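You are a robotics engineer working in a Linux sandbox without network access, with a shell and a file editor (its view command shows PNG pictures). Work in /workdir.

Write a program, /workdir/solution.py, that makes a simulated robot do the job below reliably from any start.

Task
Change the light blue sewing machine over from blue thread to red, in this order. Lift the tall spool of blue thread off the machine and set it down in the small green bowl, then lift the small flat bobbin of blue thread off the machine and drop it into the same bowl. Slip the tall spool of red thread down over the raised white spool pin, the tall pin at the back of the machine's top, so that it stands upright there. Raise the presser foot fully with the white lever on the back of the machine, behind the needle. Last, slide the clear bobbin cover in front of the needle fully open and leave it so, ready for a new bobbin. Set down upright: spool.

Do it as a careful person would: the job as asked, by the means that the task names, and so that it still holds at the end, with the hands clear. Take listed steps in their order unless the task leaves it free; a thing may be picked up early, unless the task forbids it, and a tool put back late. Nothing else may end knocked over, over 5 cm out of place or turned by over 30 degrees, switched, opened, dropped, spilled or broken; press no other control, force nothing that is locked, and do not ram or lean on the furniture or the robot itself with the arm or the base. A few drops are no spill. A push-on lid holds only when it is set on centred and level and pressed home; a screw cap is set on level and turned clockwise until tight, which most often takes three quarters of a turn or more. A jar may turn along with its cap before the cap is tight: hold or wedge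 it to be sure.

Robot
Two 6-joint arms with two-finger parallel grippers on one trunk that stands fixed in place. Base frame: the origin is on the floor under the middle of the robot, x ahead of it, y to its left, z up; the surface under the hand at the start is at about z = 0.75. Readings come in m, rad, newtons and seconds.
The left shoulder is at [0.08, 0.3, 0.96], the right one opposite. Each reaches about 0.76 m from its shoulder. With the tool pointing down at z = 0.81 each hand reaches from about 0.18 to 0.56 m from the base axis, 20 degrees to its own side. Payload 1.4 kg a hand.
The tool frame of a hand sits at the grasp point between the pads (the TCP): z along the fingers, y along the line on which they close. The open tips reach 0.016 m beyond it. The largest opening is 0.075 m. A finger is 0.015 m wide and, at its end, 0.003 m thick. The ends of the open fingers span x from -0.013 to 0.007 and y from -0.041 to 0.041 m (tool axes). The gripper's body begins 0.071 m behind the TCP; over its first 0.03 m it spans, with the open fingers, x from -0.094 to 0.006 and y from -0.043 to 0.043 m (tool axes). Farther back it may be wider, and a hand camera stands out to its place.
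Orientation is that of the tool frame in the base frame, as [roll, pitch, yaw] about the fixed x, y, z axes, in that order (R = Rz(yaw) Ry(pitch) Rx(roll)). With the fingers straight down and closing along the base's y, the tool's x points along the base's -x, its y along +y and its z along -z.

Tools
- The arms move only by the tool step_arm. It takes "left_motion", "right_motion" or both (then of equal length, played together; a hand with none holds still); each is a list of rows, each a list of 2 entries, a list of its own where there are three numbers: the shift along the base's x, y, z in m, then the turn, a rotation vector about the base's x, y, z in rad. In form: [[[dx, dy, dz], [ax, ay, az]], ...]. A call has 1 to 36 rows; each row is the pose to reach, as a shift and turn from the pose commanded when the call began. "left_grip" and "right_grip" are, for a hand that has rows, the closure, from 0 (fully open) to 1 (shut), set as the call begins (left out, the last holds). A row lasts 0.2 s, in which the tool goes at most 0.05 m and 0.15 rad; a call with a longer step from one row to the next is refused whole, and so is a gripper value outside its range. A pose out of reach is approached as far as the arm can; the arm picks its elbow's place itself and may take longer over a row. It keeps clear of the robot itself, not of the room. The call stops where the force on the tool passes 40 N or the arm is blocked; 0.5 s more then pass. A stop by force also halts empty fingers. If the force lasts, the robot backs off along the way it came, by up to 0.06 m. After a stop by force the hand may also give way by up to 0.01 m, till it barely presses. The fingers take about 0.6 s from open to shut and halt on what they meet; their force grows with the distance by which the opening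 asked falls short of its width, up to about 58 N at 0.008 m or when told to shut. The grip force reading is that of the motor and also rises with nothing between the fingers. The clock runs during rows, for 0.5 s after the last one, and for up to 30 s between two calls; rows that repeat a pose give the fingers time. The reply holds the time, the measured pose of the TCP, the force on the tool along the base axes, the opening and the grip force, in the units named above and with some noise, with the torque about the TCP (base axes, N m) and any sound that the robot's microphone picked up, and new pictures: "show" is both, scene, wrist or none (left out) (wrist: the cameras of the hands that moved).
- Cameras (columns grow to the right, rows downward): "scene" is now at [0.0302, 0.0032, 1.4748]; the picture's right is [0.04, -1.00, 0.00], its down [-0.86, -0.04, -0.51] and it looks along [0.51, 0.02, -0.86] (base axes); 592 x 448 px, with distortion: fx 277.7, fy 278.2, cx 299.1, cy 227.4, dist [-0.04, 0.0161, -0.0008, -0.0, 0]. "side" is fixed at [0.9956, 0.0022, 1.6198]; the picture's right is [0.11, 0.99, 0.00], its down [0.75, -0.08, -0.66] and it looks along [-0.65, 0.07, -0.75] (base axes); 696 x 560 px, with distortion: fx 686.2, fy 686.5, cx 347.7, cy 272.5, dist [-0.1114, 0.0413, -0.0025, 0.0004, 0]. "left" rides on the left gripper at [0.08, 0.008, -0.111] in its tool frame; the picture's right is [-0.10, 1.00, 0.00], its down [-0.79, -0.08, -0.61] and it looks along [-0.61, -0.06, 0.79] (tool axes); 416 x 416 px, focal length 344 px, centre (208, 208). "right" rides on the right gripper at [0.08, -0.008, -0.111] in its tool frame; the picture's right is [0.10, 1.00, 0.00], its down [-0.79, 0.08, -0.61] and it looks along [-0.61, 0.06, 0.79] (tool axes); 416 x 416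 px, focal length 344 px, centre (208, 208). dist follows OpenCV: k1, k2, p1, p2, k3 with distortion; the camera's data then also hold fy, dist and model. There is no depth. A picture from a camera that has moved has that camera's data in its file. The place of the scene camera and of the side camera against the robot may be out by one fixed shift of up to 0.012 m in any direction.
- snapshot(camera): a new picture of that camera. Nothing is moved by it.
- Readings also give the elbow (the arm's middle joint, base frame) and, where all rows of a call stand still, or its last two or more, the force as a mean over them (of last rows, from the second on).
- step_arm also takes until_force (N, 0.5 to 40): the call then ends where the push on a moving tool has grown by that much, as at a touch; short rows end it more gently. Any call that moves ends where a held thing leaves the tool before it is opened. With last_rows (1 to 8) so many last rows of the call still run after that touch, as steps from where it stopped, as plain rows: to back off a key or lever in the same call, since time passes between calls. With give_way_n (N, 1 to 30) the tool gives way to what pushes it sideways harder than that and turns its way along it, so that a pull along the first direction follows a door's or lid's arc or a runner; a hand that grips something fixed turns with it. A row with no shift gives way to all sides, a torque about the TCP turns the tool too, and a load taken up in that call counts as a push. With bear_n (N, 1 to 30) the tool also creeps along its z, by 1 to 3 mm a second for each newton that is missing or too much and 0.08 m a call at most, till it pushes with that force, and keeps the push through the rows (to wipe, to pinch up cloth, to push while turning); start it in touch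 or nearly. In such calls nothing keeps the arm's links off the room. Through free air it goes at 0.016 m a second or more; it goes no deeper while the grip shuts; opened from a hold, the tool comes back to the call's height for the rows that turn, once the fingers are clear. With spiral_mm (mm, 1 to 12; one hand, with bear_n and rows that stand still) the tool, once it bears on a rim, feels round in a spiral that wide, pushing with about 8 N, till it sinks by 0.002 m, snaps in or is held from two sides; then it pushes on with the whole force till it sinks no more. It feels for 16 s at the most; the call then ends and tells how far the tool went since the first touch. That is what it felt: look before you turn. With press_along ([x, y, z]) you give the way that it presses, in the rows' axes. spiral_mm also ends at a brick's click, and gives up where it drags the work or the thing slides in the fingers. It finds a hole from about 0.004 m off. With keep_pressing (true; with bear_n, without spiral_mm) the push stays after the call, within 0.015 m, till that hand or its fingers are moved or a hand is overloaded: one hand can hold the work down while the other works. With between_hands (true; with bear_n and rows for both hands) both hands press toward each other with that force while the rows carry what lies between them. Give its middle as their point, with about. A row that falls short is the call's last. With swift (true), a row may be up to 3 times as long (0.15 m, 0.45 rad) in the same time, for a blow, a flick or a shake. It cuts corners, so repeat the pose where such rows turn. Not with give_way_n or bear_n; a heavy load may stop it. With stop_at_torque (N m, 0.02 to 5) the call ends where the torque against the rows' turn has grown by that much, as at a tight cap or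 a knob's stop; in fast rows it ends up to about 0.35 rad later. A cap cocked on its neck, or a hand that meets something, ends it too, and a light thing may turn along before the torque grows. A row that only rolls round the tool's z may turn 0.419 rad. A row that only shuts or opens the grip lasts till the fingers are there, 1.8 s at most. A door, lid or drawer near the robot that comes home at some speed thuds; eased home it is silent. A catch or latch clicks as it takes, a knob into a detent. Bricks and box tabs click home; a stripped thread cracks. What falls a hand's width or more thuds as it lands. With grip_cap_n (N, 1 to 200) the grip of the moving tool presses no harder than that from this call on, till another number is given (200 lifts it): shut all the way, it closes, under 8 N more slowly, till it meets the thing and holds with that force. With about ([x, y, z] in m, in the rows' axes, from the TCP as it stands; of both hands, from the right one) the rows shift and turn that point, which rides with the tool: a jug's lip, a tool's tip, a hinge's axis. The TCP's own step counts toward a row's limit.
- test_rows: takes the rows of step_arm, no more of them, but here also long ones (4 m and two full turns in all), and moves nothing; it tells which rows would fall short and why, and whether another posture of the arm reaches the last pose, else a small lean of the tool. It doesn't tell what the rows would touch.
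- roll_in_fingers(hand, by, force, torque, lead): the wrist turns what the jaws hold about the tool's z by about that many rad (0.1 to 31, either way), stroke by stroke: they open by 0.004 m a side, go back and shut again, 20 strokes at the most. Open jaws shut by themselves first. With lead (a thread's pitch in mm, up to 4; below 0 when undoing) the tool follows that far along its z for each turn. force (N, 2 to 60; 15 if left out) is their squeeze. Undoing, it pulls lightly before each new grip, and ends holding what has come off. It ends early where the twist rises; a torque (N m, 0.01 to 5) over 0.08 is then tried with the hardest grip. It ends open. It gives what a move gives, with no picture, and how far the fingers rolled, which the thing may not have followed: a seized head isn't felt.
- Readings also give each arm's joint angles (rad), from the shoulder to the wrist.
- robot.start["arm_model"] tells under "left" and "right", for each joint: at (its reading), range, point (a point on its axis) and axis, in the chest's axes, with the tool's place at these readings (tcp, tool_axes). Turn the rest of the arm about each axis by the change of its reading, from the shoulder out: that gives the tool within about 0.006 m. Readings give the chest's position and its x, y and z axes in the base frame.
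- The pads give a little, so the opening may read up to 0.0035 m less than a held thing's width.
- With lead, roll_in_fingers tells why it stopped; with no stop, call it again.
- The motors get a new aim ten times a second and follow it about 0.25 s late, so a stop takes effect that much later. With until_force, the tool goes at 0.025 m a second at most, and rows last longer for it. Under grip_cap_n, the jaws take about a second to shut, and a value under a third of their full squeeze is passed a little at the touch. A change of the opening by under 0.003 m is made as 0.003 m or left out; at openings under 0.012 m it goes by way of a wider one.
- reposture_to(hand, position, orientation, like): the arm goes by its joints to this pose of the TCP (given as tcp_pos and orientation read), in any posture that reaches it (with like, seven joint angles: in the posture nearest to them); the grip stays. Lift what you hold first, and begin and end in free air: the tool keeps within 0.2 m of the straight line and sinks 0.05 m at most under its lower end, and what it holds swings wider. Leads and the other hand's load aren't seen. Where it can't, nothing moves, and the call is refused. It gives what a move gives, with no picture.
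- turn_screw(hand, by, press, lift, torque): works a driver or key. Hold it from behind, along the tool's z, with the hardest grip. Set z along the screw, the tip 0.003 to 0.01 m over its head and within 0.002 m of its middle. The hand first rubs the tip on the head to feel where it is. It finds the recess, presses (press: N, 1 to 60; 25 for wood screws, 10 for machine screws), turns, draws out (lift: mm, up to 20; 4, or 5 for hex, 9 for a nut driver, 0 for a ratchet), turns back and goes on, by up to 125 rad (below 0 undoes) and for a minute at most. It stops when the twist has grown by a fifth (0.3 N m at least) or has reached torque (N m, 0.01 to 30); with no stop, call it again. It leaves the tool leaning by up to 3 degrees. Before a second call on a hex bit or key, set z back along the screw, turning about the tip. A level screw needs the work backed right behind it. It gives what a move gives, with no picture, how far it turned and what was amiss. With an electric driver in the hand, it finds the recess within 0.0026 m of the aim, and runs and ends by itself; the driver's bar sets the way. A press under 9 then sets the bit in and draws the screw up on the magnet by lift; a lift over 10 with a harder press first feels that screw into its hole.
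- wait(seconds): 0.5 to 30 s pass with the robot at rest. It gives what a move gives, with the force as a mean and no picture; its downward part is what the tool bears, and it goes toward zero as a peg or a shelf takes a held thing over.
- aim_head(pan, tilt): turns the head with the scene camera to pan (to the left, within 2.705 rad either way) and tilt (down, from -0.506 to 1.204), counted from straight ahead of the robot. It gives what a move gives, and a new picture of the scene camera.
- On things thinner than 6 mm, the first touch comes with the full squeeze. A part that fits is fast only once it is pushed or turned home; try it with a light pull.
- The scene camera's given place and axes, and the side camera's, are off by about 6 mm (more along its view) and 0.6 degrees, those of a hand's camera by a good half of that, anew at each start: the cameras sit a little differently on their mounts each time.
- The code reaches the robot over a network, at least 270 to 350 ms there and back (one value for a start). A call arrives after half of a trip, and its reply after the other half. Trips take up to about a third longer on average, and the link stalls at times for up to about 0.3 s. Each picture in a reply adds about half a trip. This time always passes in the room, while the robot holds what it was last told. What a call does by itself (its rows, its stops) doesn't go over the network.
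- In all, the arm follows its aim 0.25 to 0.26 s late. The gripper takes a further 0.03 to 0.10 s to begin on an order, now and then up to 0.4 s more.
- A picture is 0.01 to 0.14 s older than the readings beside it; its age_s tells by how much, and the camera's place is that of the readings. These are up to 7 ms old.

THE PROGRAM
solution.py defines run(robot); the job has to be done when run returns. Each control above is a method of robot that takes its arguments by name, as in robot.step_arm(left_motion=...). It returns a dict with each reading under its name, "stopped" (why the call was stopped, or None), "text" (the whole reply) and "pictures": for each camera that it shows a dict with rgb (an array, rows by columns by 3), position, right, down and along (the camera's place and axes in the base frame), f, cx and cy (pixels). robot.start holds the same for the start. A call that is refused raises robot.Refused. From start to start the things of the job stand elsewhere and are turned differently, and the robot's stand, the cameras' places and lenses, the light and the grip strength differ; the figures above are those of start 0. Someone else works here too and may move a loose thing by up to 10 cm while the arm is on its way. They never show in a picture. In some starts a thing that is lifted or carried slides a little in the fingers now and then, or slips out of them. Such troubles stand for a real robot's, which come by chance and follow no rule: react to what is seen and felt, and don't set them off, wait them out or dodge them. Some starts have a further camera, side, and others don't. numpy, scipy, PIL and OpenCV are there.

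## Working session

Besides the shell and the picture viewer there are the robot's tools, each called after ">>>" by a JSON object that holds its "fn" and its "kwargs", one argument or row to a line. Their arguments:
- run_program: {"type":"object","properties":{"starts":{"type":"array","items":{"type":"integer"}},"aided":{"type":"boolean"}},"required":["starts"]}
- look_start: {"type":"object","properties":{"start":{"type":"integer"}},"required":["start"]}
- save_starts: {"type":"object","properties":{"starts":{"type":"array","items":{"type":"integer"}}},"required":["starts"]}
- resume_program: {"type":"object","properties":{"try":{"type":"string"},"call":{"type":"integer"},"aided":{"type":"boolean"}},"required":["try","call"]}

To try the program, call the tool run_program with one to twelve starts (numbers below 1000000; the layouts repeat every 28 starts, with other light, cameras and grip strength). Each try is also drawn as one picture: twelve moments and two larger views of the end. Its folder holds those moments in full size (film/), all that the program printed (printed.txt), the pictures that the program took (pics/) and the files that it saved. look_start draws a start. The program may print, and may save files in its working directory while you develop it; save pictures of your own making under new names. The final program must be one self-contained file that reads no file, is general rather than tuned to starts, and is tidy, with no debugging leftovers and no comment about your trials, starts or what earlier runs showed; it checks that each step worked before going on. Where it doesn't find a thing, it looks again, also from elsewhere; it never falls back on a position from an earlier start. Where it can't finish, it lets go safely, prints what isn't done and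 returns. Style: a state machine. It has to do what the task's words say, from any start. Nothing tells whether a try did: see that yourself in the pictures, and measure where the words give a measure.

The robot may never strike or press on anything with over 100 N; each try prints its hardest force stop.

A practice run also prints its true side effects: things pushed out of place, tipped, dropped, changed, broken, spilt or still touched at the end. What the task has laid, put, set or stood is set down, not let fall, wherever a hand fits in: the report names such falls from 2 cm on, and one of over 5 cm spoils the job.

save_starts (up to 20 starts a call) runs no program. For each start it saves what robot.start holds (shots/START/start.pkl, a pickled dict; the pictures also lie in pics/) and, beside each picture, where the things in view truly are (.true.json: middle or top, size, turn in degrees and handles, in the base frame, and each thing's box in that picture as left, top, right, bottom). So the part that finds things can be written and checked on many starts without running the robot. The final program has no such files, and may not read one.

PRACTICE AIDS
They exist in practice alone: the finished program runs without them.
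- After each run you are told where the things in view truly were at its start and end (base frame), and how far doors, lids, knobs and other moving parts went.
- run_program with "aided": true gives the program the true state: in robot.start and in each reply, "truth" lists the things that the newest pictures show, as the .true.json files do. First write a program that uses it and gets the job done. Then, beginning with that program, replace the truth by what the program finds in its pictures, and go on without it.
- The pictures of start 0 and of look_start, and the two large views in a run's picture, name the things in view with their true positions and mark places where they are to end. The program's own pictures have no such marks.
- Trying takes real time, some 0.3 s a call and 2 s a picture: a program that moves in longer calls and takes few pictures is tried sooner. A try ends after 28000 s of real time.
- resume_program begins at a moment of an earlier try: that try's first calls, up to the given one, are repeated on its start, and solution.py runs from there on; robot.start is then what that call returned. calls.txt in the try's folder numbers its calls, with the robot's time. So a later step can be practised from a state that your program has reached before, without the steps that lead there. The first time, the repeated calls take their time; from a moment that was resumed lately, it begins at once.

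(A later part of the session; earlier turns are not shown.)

View /tmp/m.png

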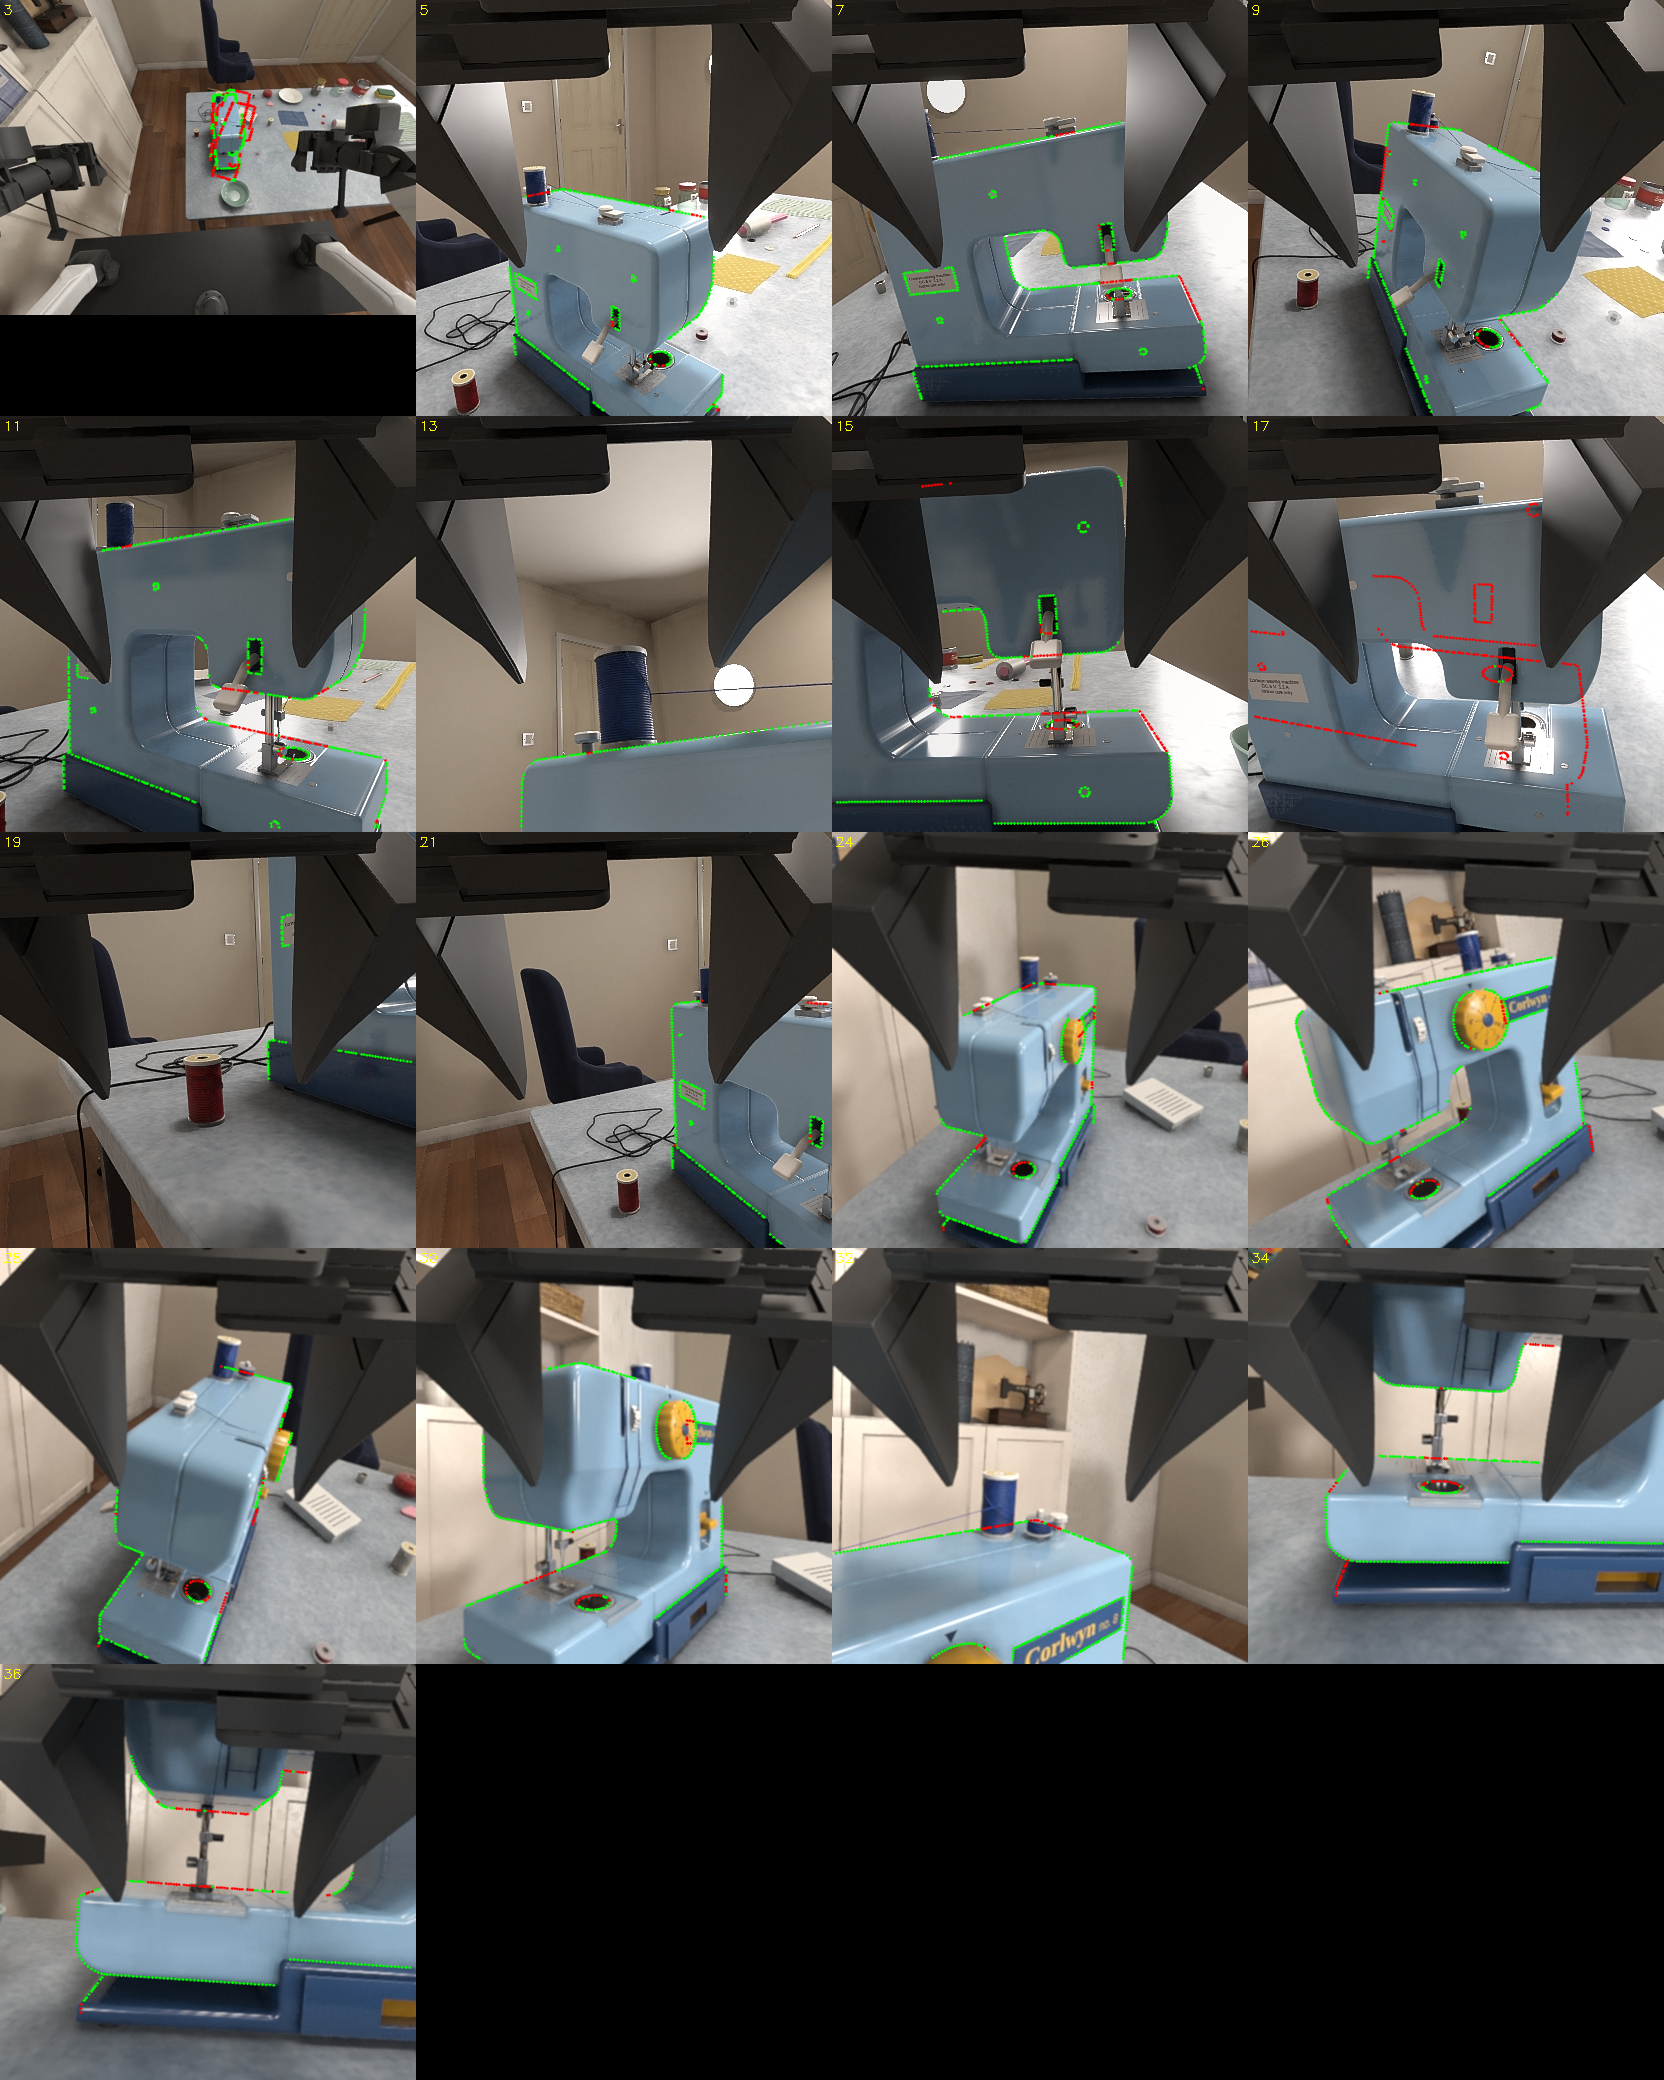

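```bash
cd /workdir; ls -la . src dev runs; cat build.sh; wc -l src/*.py dev/*.py
```

```text
.:
total 96
drwxr-xr-x  8 agent agent  4096 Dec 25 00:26 .
drwxr-xr-x 22 root  root   4096 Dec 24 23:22 ..
-rwxr-xr-x  1 agent agent   221 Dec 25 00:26 build.sh
drwxr-xr-x  2 agent agent  4096 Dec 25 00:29 dev
drwxr-xr-x  2 agent agent  4096 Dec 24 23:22 pics
drwxr-xr-x  7 agent agent  4096 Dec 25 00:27 runs
drwxr-xr-x 42 agent agent  4096 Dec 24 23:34 shots
-rw-r--r--  1 agent agent 53690 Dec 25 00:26 solution.py
drwxr-xr-x  2 agent agent  4096 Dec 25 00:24 src
drwxr-xr-x  3 agent agent  4096 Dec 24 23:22 start0

dev:
total 168
drwxr-xr-x 2 agent agent  4096 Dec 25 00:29 .
drwxr-xr-x 8 agent agent  4096 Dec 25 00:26 ..
-rw-r--r-- 1 agent agent  1814 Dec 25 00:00 P1.pkl
-rw-r--r-- 1 agent agent  1814 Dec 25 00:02 P2.pkl
-rw-r--r-- 1 agent agent  4577 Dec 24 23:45 ba.py
-rw-r--r-- 1 agent agent  7419 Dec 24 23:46 ba38.pkl
-rw-r--r-- 1 agent agent  7256 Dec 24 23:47 ba38b.pkl
-rw-r--r-- 1 agent agent  7256 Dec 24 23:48 ba38c.pkl
-rw-r--r-- 1 agent agent  1132 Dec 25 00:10 bl.py
-rw-r--r-- 1 agent agent   320 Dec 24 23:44 data.py
-rw-r--r-- 1 agent agent  1233 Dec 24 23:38 e1.py
-rw-r--r-- 1 agent agent  1537 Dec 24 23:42 e2.py
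-rw-r--r-- 1 agent agent  1483 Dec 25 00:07 e3.py
-rw-r--r-- 1 agent agent  1878 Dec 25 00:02 errfit.py
-rw-r--r-- 1 agent agent  2430 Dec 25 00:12 errfit2.py
-rw-r--r-- 1 agent agent  1406 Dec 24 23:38 explib.py
-rw-r--r-- 1 agent agent  1554 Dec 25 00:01 fitfinger.py
-rw-r--r-- 1 agent agent   960 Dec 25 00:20 fitfinger2.py
-rw-r--r-- 1 agent agent  1324 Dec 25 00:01 fitmach.py
-rw-r--r-- 1 agent agent  1079 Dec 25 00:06 fr.py
-rw-r--r-- 1 agent agent   760 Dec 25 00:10 fr2.py
-rw-r--r-- 1 agent agent  1777 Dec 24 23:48 gauge.py
-rw-r--r-- 1 agent agent  1797 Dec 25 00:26 hook.py
-rw-r--r-- 1 agent agent  1035 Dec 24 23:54 joint.py
-rw-r--r-- 1 agent agent  1842 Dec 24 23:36 kin.py
-rw-r--r-- 1 agent agent   626 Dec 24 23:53 lib.py
-rw-r--r-- 1 agent agent   778 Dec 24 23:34 ls.py
-rw-r--r-- 1 agent agent  3519 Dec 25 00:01 machine_param.py
-rw-r--r-- 1 agent agent   882 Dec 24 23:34 mont.py
-rw-r--r-- 1 agent agent 18628 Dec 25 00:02 poses38.pkl
-rw-r--r-- 1 agent agent  1786 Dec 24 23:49 rect.py
-rw-r--r-- 1 agent agent  1265 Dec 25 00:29 show.py
-rw-r--r-- 1 agent agent  2093 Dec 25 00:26 x0.py
-rw-r--r-- 1 agent agent   944 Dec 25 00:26 x1.py

runs:
total 28
drwxr-xr-x 7 agent agent 4096 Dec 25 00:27 .
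drwxr-xr-x 8 agent agent 4096 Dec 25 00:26 ..
drwxr-xr-x 4 agent agent 4096 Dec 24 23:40 003_start0
drwxr-xr-x 4 agent agent 4096 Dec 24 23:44 004_start38
drwxr-xr-x 4 agent agent 4096 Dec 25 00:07 005_start21
drwxr-xr-x 4 agent agent 4096 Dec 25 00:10 006_start21
drwxr-xr-x 4 agent agent 4096 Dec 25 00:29 007_start26

src:
total 72
drwxr-xr-x 2 agent agent  4096 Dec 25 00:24 .
drwxr-xr-x 8 agent agent  4096 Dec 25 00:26 ..
-rw-r--r-- 1 agent agent  3818 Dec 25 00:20 a_geom.py
-rw-r--r-- 1 agent agent  7032 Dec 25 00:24 b_shapes.py
-rw-r--r-- 1 agent agent  5842 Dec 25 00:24 c_models.py
-rw-r--r-- 1 agent agent  9834 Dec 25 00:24 d_view.py
-rw-r--r-- 1 agent agent  6749 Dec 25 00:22 e_chain.py
-rw-r--r-- 1 agent agent  4208 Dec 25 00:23 f_room.py
-rw-r--r-- 1 agent agent 10219 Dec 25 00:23 g_arm.py
-rw-r--r-- 1 agent agent  1154 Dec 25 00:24 h_find.py
#!/bin/bash
# build.sh [dev files...] : solution.py from src/ plus the given development files
cd /workdir; cat src/*.py "$@" > solution.py; python -c "import ast;ast.parse(open('solution.py').read())"; wc -l solution.py
  137 src/a_geom.py
  139 src/b_shapes.py
  115 src/c_models.py
  177 src/d_view.py
  127 src/e_chain.py
   91 src/f_room.py
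  199 src/g_arm.py
   23 src/h_find.py
   81 dev/ba.py
   19 dev/bl.py
    7 dev/data.py
   26 dev/e1.py
   15 dev/e2.py
   30 dev/e3.py
   33 dev/errfit.py
   38 dev/errfit2.py
   28 dev/explib.py
   28 dev/fitfinger.py
   17 dev/fitfinger2.py
   24 dev/fitmach.py
   22 dev/fr.py
   14 dev/fr2.py
   27 dev/gauge.py
   34 dev/hook.py
   16 dev/joint.py
   41 dev/kin.py
   12 dev/lib.py
   16 dev/ls.py
   47 dev/machine_param.py
   18 dev/mont.py
   29 dev/rect.py
   21 dev/show.py
   38 dev/x0.py
   12 dev/x1.py
 1701 total
```

```bash
cd /workdir; cat src/a_geom.py src/b_shapes.py src/c_models.py
```

```text
"""Change a sewing machine over from blue thread to red.

The arms' readings are some degrees off, so each arm is calibrated against the machine itself: a model of the
machine's edges is fitted to the hand camera's pictures. All work is planned in the machine's frame, whose origin lies
on the table under the spool pin, with x toward the handwheel, y toward the machine's back and z up.
The job itself is the state machine at the end of the file.
"""
import itertools

import cv2
import numpy as np
from scipy.spatial.transform import Rotation

MM = 0.001
DEGREE = np.pi / 180
ALONG, BACK, UP = np.eye(3)


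# ---------------------------------------------------------------- geometry
# A pose is a 4x4 matrix. A twist is (shift, turn) about the origin of its frame. Most helpers also take stacks.

def mm(*values):
    return np.array(values, float) * MM


def length(v):
    return np.linalg.norm(v, axis=-1)


def unit(v):
    v = np.asarray(v, float)
    return v / np.maximum(length(v), 1e-12)[..., None]


def dot(a, b):
    return np.sum(a * b, axis=-1)


def skew(v):
    return np.cross(np.eye(3), np.asarray(v, float)[..., None, :])


def rotm(v):
    K, half_turns = skew(v), length(v)[..., None, None] / np.pi
    return np.eye(3) + np.sinc(half_turns) * K + 0.5 * np.sinc(half_turns / 2) ** 2 * (K @ K)


def rotv(R):
    return Rotation.from_matrix(R.reshape(-1, 3, 3)).as_rotvec().reshape(R.shape[:-1])


def nearest_rotation(M):
    u, _, vt = np.linalg.svd(M)
    return u @ vt


def pose(position=(0, 0, 0), R=np.eye(3)):
    T = np.zeros(np.broadcast_shapes(np.shape(position)[:-1], R.shape[:-2]) + (4, 4))
    T[..., :3, :3], T[..., :3, 3], T[..., 3, 3] = R, position, 1
    return T


def place(T):
    return T[..., :3, 3]


def axes(T):
    return T[..., :3, :3]


def inv(T):
    R = axes(T).swapaxes(-1, -2)
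    return pose(-dot(R, place(T)[..., None, :]), R)


def apply(T, points):
    points = np.asarray(points, float)
    return points @ axes(T).swapaxes(-1, -2) + (place(T)[..., None, :] if points.ndim > 1 else place(T))


def shifted(T, shift):
    return pose(place(T) + shift, axes(T))


def twist_pose(d):
    return pose(d[..., :3], rotm(d[..., 3:]))


def pose_twist(T):
    return np.concatenate([place(T), rotv(axes(T))], -1)


def difference(A, B):
    """The shift and the turn, along the outer frame's axes, that take pose B to pose A."""
    return np.concatenate([place(A) - place(B), rotv(axes(A) @ axes(B).swapaxes(-1, -2))], -1)


def between(A, B, shares):
    step = np.outer(shares, difference(B, A))
    return pose(place(A) + step[:, :3], rotm(step[:, 3:]) @ axes(A))


def spread(shift, turn):
    """Covariance of a twist from standard deviations in mm and degrees."""
    return np.diag(np.r_[np.ones(3) * shift * MM, np.ones(3) * turn * DEGREE] ** 2 + 1e-14)


def carried(covariance, T):
    """The covariance of a twist in the frame T, as one in the frame that T is given in."""
    A = np.block([[axes(T), skew(place(T)) @ axes(T)], [np.zeros((3, 3)), axes(T)]])
    return A @ covariance @ A.T


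def level(heading):
    """The level direction of this heading in degrees."""
    heading = np.radians(heading)
    return np.stack([np.cos(heading), np.sin(heading), 0 * heading], -1)


def heading_of(v):
    return np.degrees(np.arctan2(v[..., 1], v[..., 0]))


def turned(degrees, axis=UP):
    return pose(R=rotm(np.multiply.outer(np.radians(degrees), axis)))


def hand_pose(position, heading, pitch, roll=0.0):
    """Tool pose with the fingers pointing along `heading` and `pitch` degrees below level."""
    return pose(position) @ turned(heading) @ turned(np.add(pitch, 90), BACK) @ turned(roll)


def grid(*ranges):
    """All combinations of the values, as one array for each range."""
    return np.array(list(itertools.product(*ranges)), float).T


# ---------------------------------------------------------------- shapes
# Things are found by their edges. Each edge names the colour mix that rises when one leaves the thing across it.

LIGHTER, DARKER, LESS_BLUE, BLUER, LESS_RED, REDDER, LESS_GREEN, WARMER = range(8)
COLOUR_MIX = np.array([[.35, .45, .2], [-.35, -.45, -.2], [1, 0, -1], [-1, 0, 1], [-1, 1, 0], [1, -1, 0],
                       [.8, -1.3, .5], [1, .3, -.6]], np.float32)


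class Shape:
    """Edge samples of a rigid thing, given in mm in its own frame."""

    def __init__(self):
        self.parts = []

    def _add(self, name, mix, painted, centre, tangent, face1, face2, radius):
        centre = np.atleast_2d(centre) * MM
        vectors = [np.broadcast_to(unit(v), centre.shape) for v in (tangent, face1, face2)]
        numbers = [np.broadcast_to(v, len(centre)) for v in (radius * MM, mix, painted, name)]
        self.parts.append([centre] + vectors + numbers)

    def ridge(self, name, mix, centre, tangent, face1, face2, radius=0.0):
        """A rounded edge between two faces; it shows where it lies on the outline."""
        self._add(name, mix, False, centre, tangent, face1, face2, radius)

    def mark(self, name, mix, centre, outward, face):
        """A change of colour on a face; it shows where the face does."""
        self._add(name, mix, True, centre, np.cross(face, outward), face, outward, 0.0)

    def line(self, name, mix, start, end, outward, face, step=0.7):
        """A straight edge that shows wherever `face` does."""
        self._add(name, mix, True, along(start, end, step), np.subtract(end, start), face, outward, 0.0)

    def rod(self, name, mix, start, end, radius, step=1.0):
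        """The two sides of a round bar."""
        axis = unit(np.subtract(end, start))
        a = unit(np.cross(axis, [0.6, 0.64, 0.48]))
        faces = [a, np.cross(axis, a), -a, -np.cross(axis, a), a]
        for face1, face2 in zip(faces, faces[1:]):
            self.ridge(name, mix, along(start, end, step), axis, face1, face2, radius)

    def rim(self, name, mix, centre, face, radius):
        """The round end of a bar."""
        out = fan(face, radius)
        self.ridge(name, mix, centre + radius * out, np.cross(face, out), face, out)

    def lathe(self, name, mix, profile):
        """A body of revolution about z; the profile of (radius, z) runs from the bottom round to the top."""
        ways = unit(np.diff(profile, axis=0))
        for (radius, z), before, after in zip(profile[1:], ways, ways[1:]):
            out = fan(UP, radius)
            self.ridge(name, mix, radius * out + z * UP, np.cross(UP, out),
                       before[1] * out - before[0] * UP, after[1] * out - after[0] * UP)

    def disc(self, name, mix, centre, face, radius):
        out = fan(face, radius)
        self.mark(name, mix, centre + radius * out, out, face)

    def band(self, name, mix, centre, outward, radius):
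        """A change of colour round a bar."""
        out = fan(outward, radius)
        self.mark(name, mix, centre + radius * out, outward, out)

    def panel(self, name, mix, corners, face, step=1.5):
        corners = np.array(corners, float)
        for a, b in zip(corners, np.roll(corners, -1, 0)):
            self.mark(name, mix, along(a, b, step), (a + b) / 2 - corners.mean(0), face)

    def slab(self, name, mix, profile, front, back, rounding):
        """A profile in x and z, drawn out from y = front(points) to y = back, with its edges rounded."""
        points, normals, corners = rounded_outline(profile)
        tangents, radius = np.cross(normals, [0, 1, 0]), rounding(points)
        for y, side in ((front(points), -1), (back, 1)):
            centre = points - radius[:, None] * normals
            centre[:, 1] = y - side * radius
            self.ridge(name, mix, centre, tangents, normals, [0, side, 0], radius)
        for centre, face1, face2, bend in corners:
            ends = [centre + [0, y, 0] for y in (front(centre[None])[0] + 4, back - 4)]
            self.ridge(name, mix, along(*ends, 2.0), [0, 1, 0], face1, face2, bend)

    def done(self):
        (self.centre, self.tangent, self.face1, self.face2,
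         self.radius, self.mix, self.painted, self.name) = map(np.concatenate, zip(*self.parts))
        return self

    def outline(self, eye):
        """Every sample's place and outward direction as seen from `eye`, and whether it shows."""
        to_eye = unit(eye - self.centre)
        distance = np.linalg.norm(eye - self.centre, axis=1)
        lean = self.radius / distance
        seen1, seen2 = dot(self.face1, to_eye) - lean, dot(self.face2, to_eye) - lean
        out = unit(np.cross(self.tangent, to_eye))
        out *= np.where(dot(out, self.face1 + self.face2) < 0, -1, 1)[:, None]
        points = self.centre + self.radius[:, None] * (out + lean[:, None] * to_eye)
        out = np.where(self.painted[:, None], self.face2, out)
        shows = np.where(self.painted, seen1 > 0.2, seen1 * seen2 < 0)
        return points, out, shows

    def edges(self, eye):
        """Indices, places, outward directions and colour mixes of the samples that show."""
        points, out, shows = self.outline(eye)
        index = np.flatnonzero(shows)
        return index, points[index], out[index], self.mix[index]


def along(start, end, step):
    start, end = np.asarray(start, float), np.asarray(end, float)
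    count = max(1, int(np.linalg.norm(end - start) / step + 0.37))
    return start + np.outer((np.arange(count) + 0.5) / count, end - start)


def fan(axis, radius):
    """Directions all round an axis, about a millimetre apart at this radius."""
    a = unit(np.cross(axis, [0.6, 0.64, 0.48]))
    turn = np.linspace(0, 2 * np.pi, int(np.clip(6.1 * radius, 16, 120)), endpoint=False)
    return np.outer(np.cos(turn), a) + np.outer(np.sin(turn), np.cross(unit(axis), a))


def rounded_outline(profile):
    """Samples of an anticlockwise polygon of (x, z, corner radius): points, normals and the convex corners."""
    vertices = np.array([[x, 0, z] for x, z, _ in profile], float)
    ways = unit(np.roll(vertices, -1, 0) - vertices)
    faces = np.cross([0, 1, 0], ways)
    arcs, corners = [], []
    for i, (_, _, bend) in enumerate(profile):
        side = np.sign(faces[i] @ ways[i - 1])
        centre = vertices[i] - side * bend * (faces[i - 1] + faces[i]) / (1 + faces[i - 1] @ faces[i])
        normals = unit(along(faces[i - 1], faces[i], 1.7 / bend))
        arcs.append((centre + side * bend * faces[i - 1], centre + side * bend * normals, normals,
                     centre + side * bend * faces[i]))
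        if side > 0:
            corners.append((centre, faces[i - 1], faces[i], bend))
    points, normals = [], []
    for i, (_, arc, arc_normals, end) in enumerate(arcs):
        straight = along(end, arcs[(i + 1) % len(arcs)][0], 2.0)
        points += [arc, straight]
        normals += [arc_normals, np.tile(faces[i], (len(straight), 1))]
    return np.concatenate(points), np.concatenate(normals), corners


# ---------------------------------------------------------------- the things

class Machine(Shape):
    """The sewing machine's outline and markings, without the parts of it that hide one another."""

    BODY = [(56.8, 30, 3), (58.4, 235.8, 11.2), (-196.9, 235.8, 13.6), (-197.4, 150.7, 59.3), (-187.5, 125.9, 14.3),
            (-110.8, 125.9, 8.9), (-109.5, 161.8, 14.5), (-29.7, 161.8, 17.5), (-29.7, 67, 21.3), (-213.7, 67, 4),
            (-213.7, 25.2, 17.8), (-105.9, 25.2, 1), (-105.9, 30, 1)]
    BASE = [(59.6, 2.8, 2.5), (59.6, 40.4, 3), (-107.4, 40.4, 3), (-107.4, 12.7, 1), (-207.5, 12.7, 3),
            (-207.5, 2.8, 2.5)]
    SCREWS = [(-173.1, 199.5), (-63, 199.5), (36.9, 199.5), (16.4, 89.6), (-163.5, 45.4)]
    FRONT, REAR, BASE_FRONT, BASE_REAR = -78.9, 18.9, -82.4, 22.4
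    DIAL, DIAL_RADIUS = np.array([-77.2, -92.5, 197.9]), 24.8
    AIR, IN_BODY, IN_BASE, IN_DIAL = range(4)

    def __init__(self):
        super().__init__()
        self.slab('body', LESS_BLUE, self.BODY, self.front, self.REAR,
                  lambda p: np.where((p[:, 2] < 80) & (p[:, 0] < 0), 4.2, 5.5))
        self.slab('base', WARMER, self.BASE, lambda p: np.full(len(p), self.BASE_FRONT), self.BASE_REAR,
                  lambda p: np.full(len(p), 2.0))
        for y, face in ((self.FRONT, -BACK), (self.REAR, BACK)):
            self.mark('joint', LIGHTER, along((-102, y, 40.8), (50, y, 40.8), 2), UP, face)
        for x, z in self.SCREWS:
            self.disc('screw', BLUER, (x, self.REAR, z), BACK, 2.8)
        for name, mix, face, y, (x0, x1, z0, z1) in (('label', BLUER, BACK, 19.2, (-10.4, 39.6, 118.4, 140.6)),
                                                     ('slot', LIGHTER, BACK, 18.9, (-153.9, -144.3, 139.4, 161.5)),
                                                     ('plate', LIGHTER, -BACK, -79.1, (-43.2, 47.5, 186.5, 208.4))):
            self.panel(name, mix, [(x0, y, z0), (x1, y, z0), (x1, y, z1), (x0, y, z1)], face)
        self.rim('dial', BLUER, self.DIAL, -BACK, self.DIAL_RADIUS)
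        self.rim('dial', BLUER, self.DIAL + 12.6 * BACK, BACK, self.DIAL_RADIUS)
        self.disc('well', LIGHTER, (-148.3, -52, 64.2), UP, 12.3)
        self.done()
        self.section = np.zeros((320, 300), np.uint8)
        for kind, profile in ((self.IN_BODY, self.BODY), (self.IN_BASE, self.BASE)):
            cv2.fillPoly(self.section, [np.int32(np.rint(rounded_outline(profile)[0][:, [2, 0]] + [0, 230]))], kind)

    def front(self, p):
        return self.FRONT + 0.4 * np.maximum(169.2 - p[:, 2], 0) * ((p[:, 0] < -90) & (p[:, 2] > 100))

    def solid(self, points):
        """Which part of the machine each point lies in."""
        p = points.reshape(-1, 3) / MM
        x, y, z = p.T
        kind = self.section[np.clip(np.rint(x + 230).astype(int), 0, 319), np.clip(np.rint(z).astype(int), 0, 299)]
        kind = kind * np.where(kind == self.IN_BODY, (y > self.front(p)) & (y < self.REAR),
                               (y > self.BASE_FRONT) & (y < self.BASE_REAR))
        in_dial = np.hypot(x - self.DIAL[0], z - self.DIAL[2]) < self.DIAL_RADIUS - 1
        kind[in_dial & (y > self.DIAL[1] + 2) & (y < self.FRONT)] = self.IN_DIAL
        return kind.reshape(points.shape[:-1])

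    def hides(self, points, eye):
        ray = np.arange(6, 280, 6)[:, None] * MM * unit(eye - points)[:, None]
        return self.solid(points[:, None] + ray).any(1)

    def edges(self, eye):
        index, points, out, mix = super().edges(eye)
        name, painted = self.name[index], self.painted[index]
        off = np.where(painted[:, None], 4 * self.face1[index] + np.outer(name == 'joint', 2 * UP), 1.5 * out)
        start = points + off * MM
        hidden = self.hides(start, eye) | (self.solid(start) != self.AIR) & (name != 'dial') & ~painted
        behind = self.solid(start[:, None] - np.arange(6, 280, 6)[:, None] * MM * unit(eye - points)[:, None])
        behind = behind[np.arange(len(index)), (behind != self.AIR).argmax(1)] * ~painted
        mix = np.where((name == 'body') & (behind == self.IN_BASE), DARKER, mix)
        faint = np.where(name == 'body', np.isin(behind, (self.IN_BODY, self.IN_DIAL)),
                         (name == 'base') & ((behind != self.AIR) | (points[:, 2] < 5 * MM)))
        keep = ~hidden & ~faint
        return index[keep], points[keep], out[keep], mix[keep]


MACHINE = Machine()

# A finger's outline as the hand camera sees it, in the tool frame, with y counted outward from the pad.
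FINGER_OUTLINE = np.array([(-43.6, 0, -39.8), (-31, 0, -20.8), (-17.3, 0, 1), (-4.6, 0, 15.2), (6.3, 0, 15.2),
                           (6.3, 2.7, 15.2), (8.9, 5.9, -15.1), (8.9, 19.2, -46.8)])


def on_finger(points, side, gap):
    return (np.asarray(points, float) + [0, gap / MM / 2, 0]) * [1, side, 1]


def fingers_shape(gap):
    shape = Shape()
    for side in (-1, 1):
        corners = on_finger(FINGER_OUTLINE, side, gap)
        outwards = [(-1, 0, .5)] * 3 + [-side * BACK, UP, side * BACK, side * BACK]
        for a, b, outward in zip(corners, corners[1:], outwards):
            shape.line('finger', LIGHTER, a, b, outward, (.6, 0, -.8))
    return shape.done()


TOP = 235.8 * MM
PIN, PIN_RADIUS, PIN_HEIGHT = pose(mm(0, 0, 235.8)), 2.5, 44
WINDER = pose(mm(20, -23, 235.8))
KNOB = pose(mm(40, -20, 235.8))
BOWL_WALL = np.array([(0, 6), (24, 6), (40, 12), (52, 26), (58, 44)], float)


def bowl_shape():
    shape = Shape()
    shape.lathe('wall', LESS_GREEN, np.array(BOWL_OUTSIDE, float))
    return shape.done()


def spool_shape(mix):
    shape = Shape()
    shape.rod('side', mix, 4 * UP, 40 * UP, 12.3)
    shape.band('flange', LIGHTER, 41.6 * UP, UP, 12.3)
    shape.band('flange', LIGHTER, 2.4 * UP, -UP, 12.3)
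    return shape.done()


BOWL_OUTSIDE = [(28, 4), (40, 9), (49, 17), (55, 27), (58.5, 38), (59.3, 44.5), (58, 46), (55, 46)]
```

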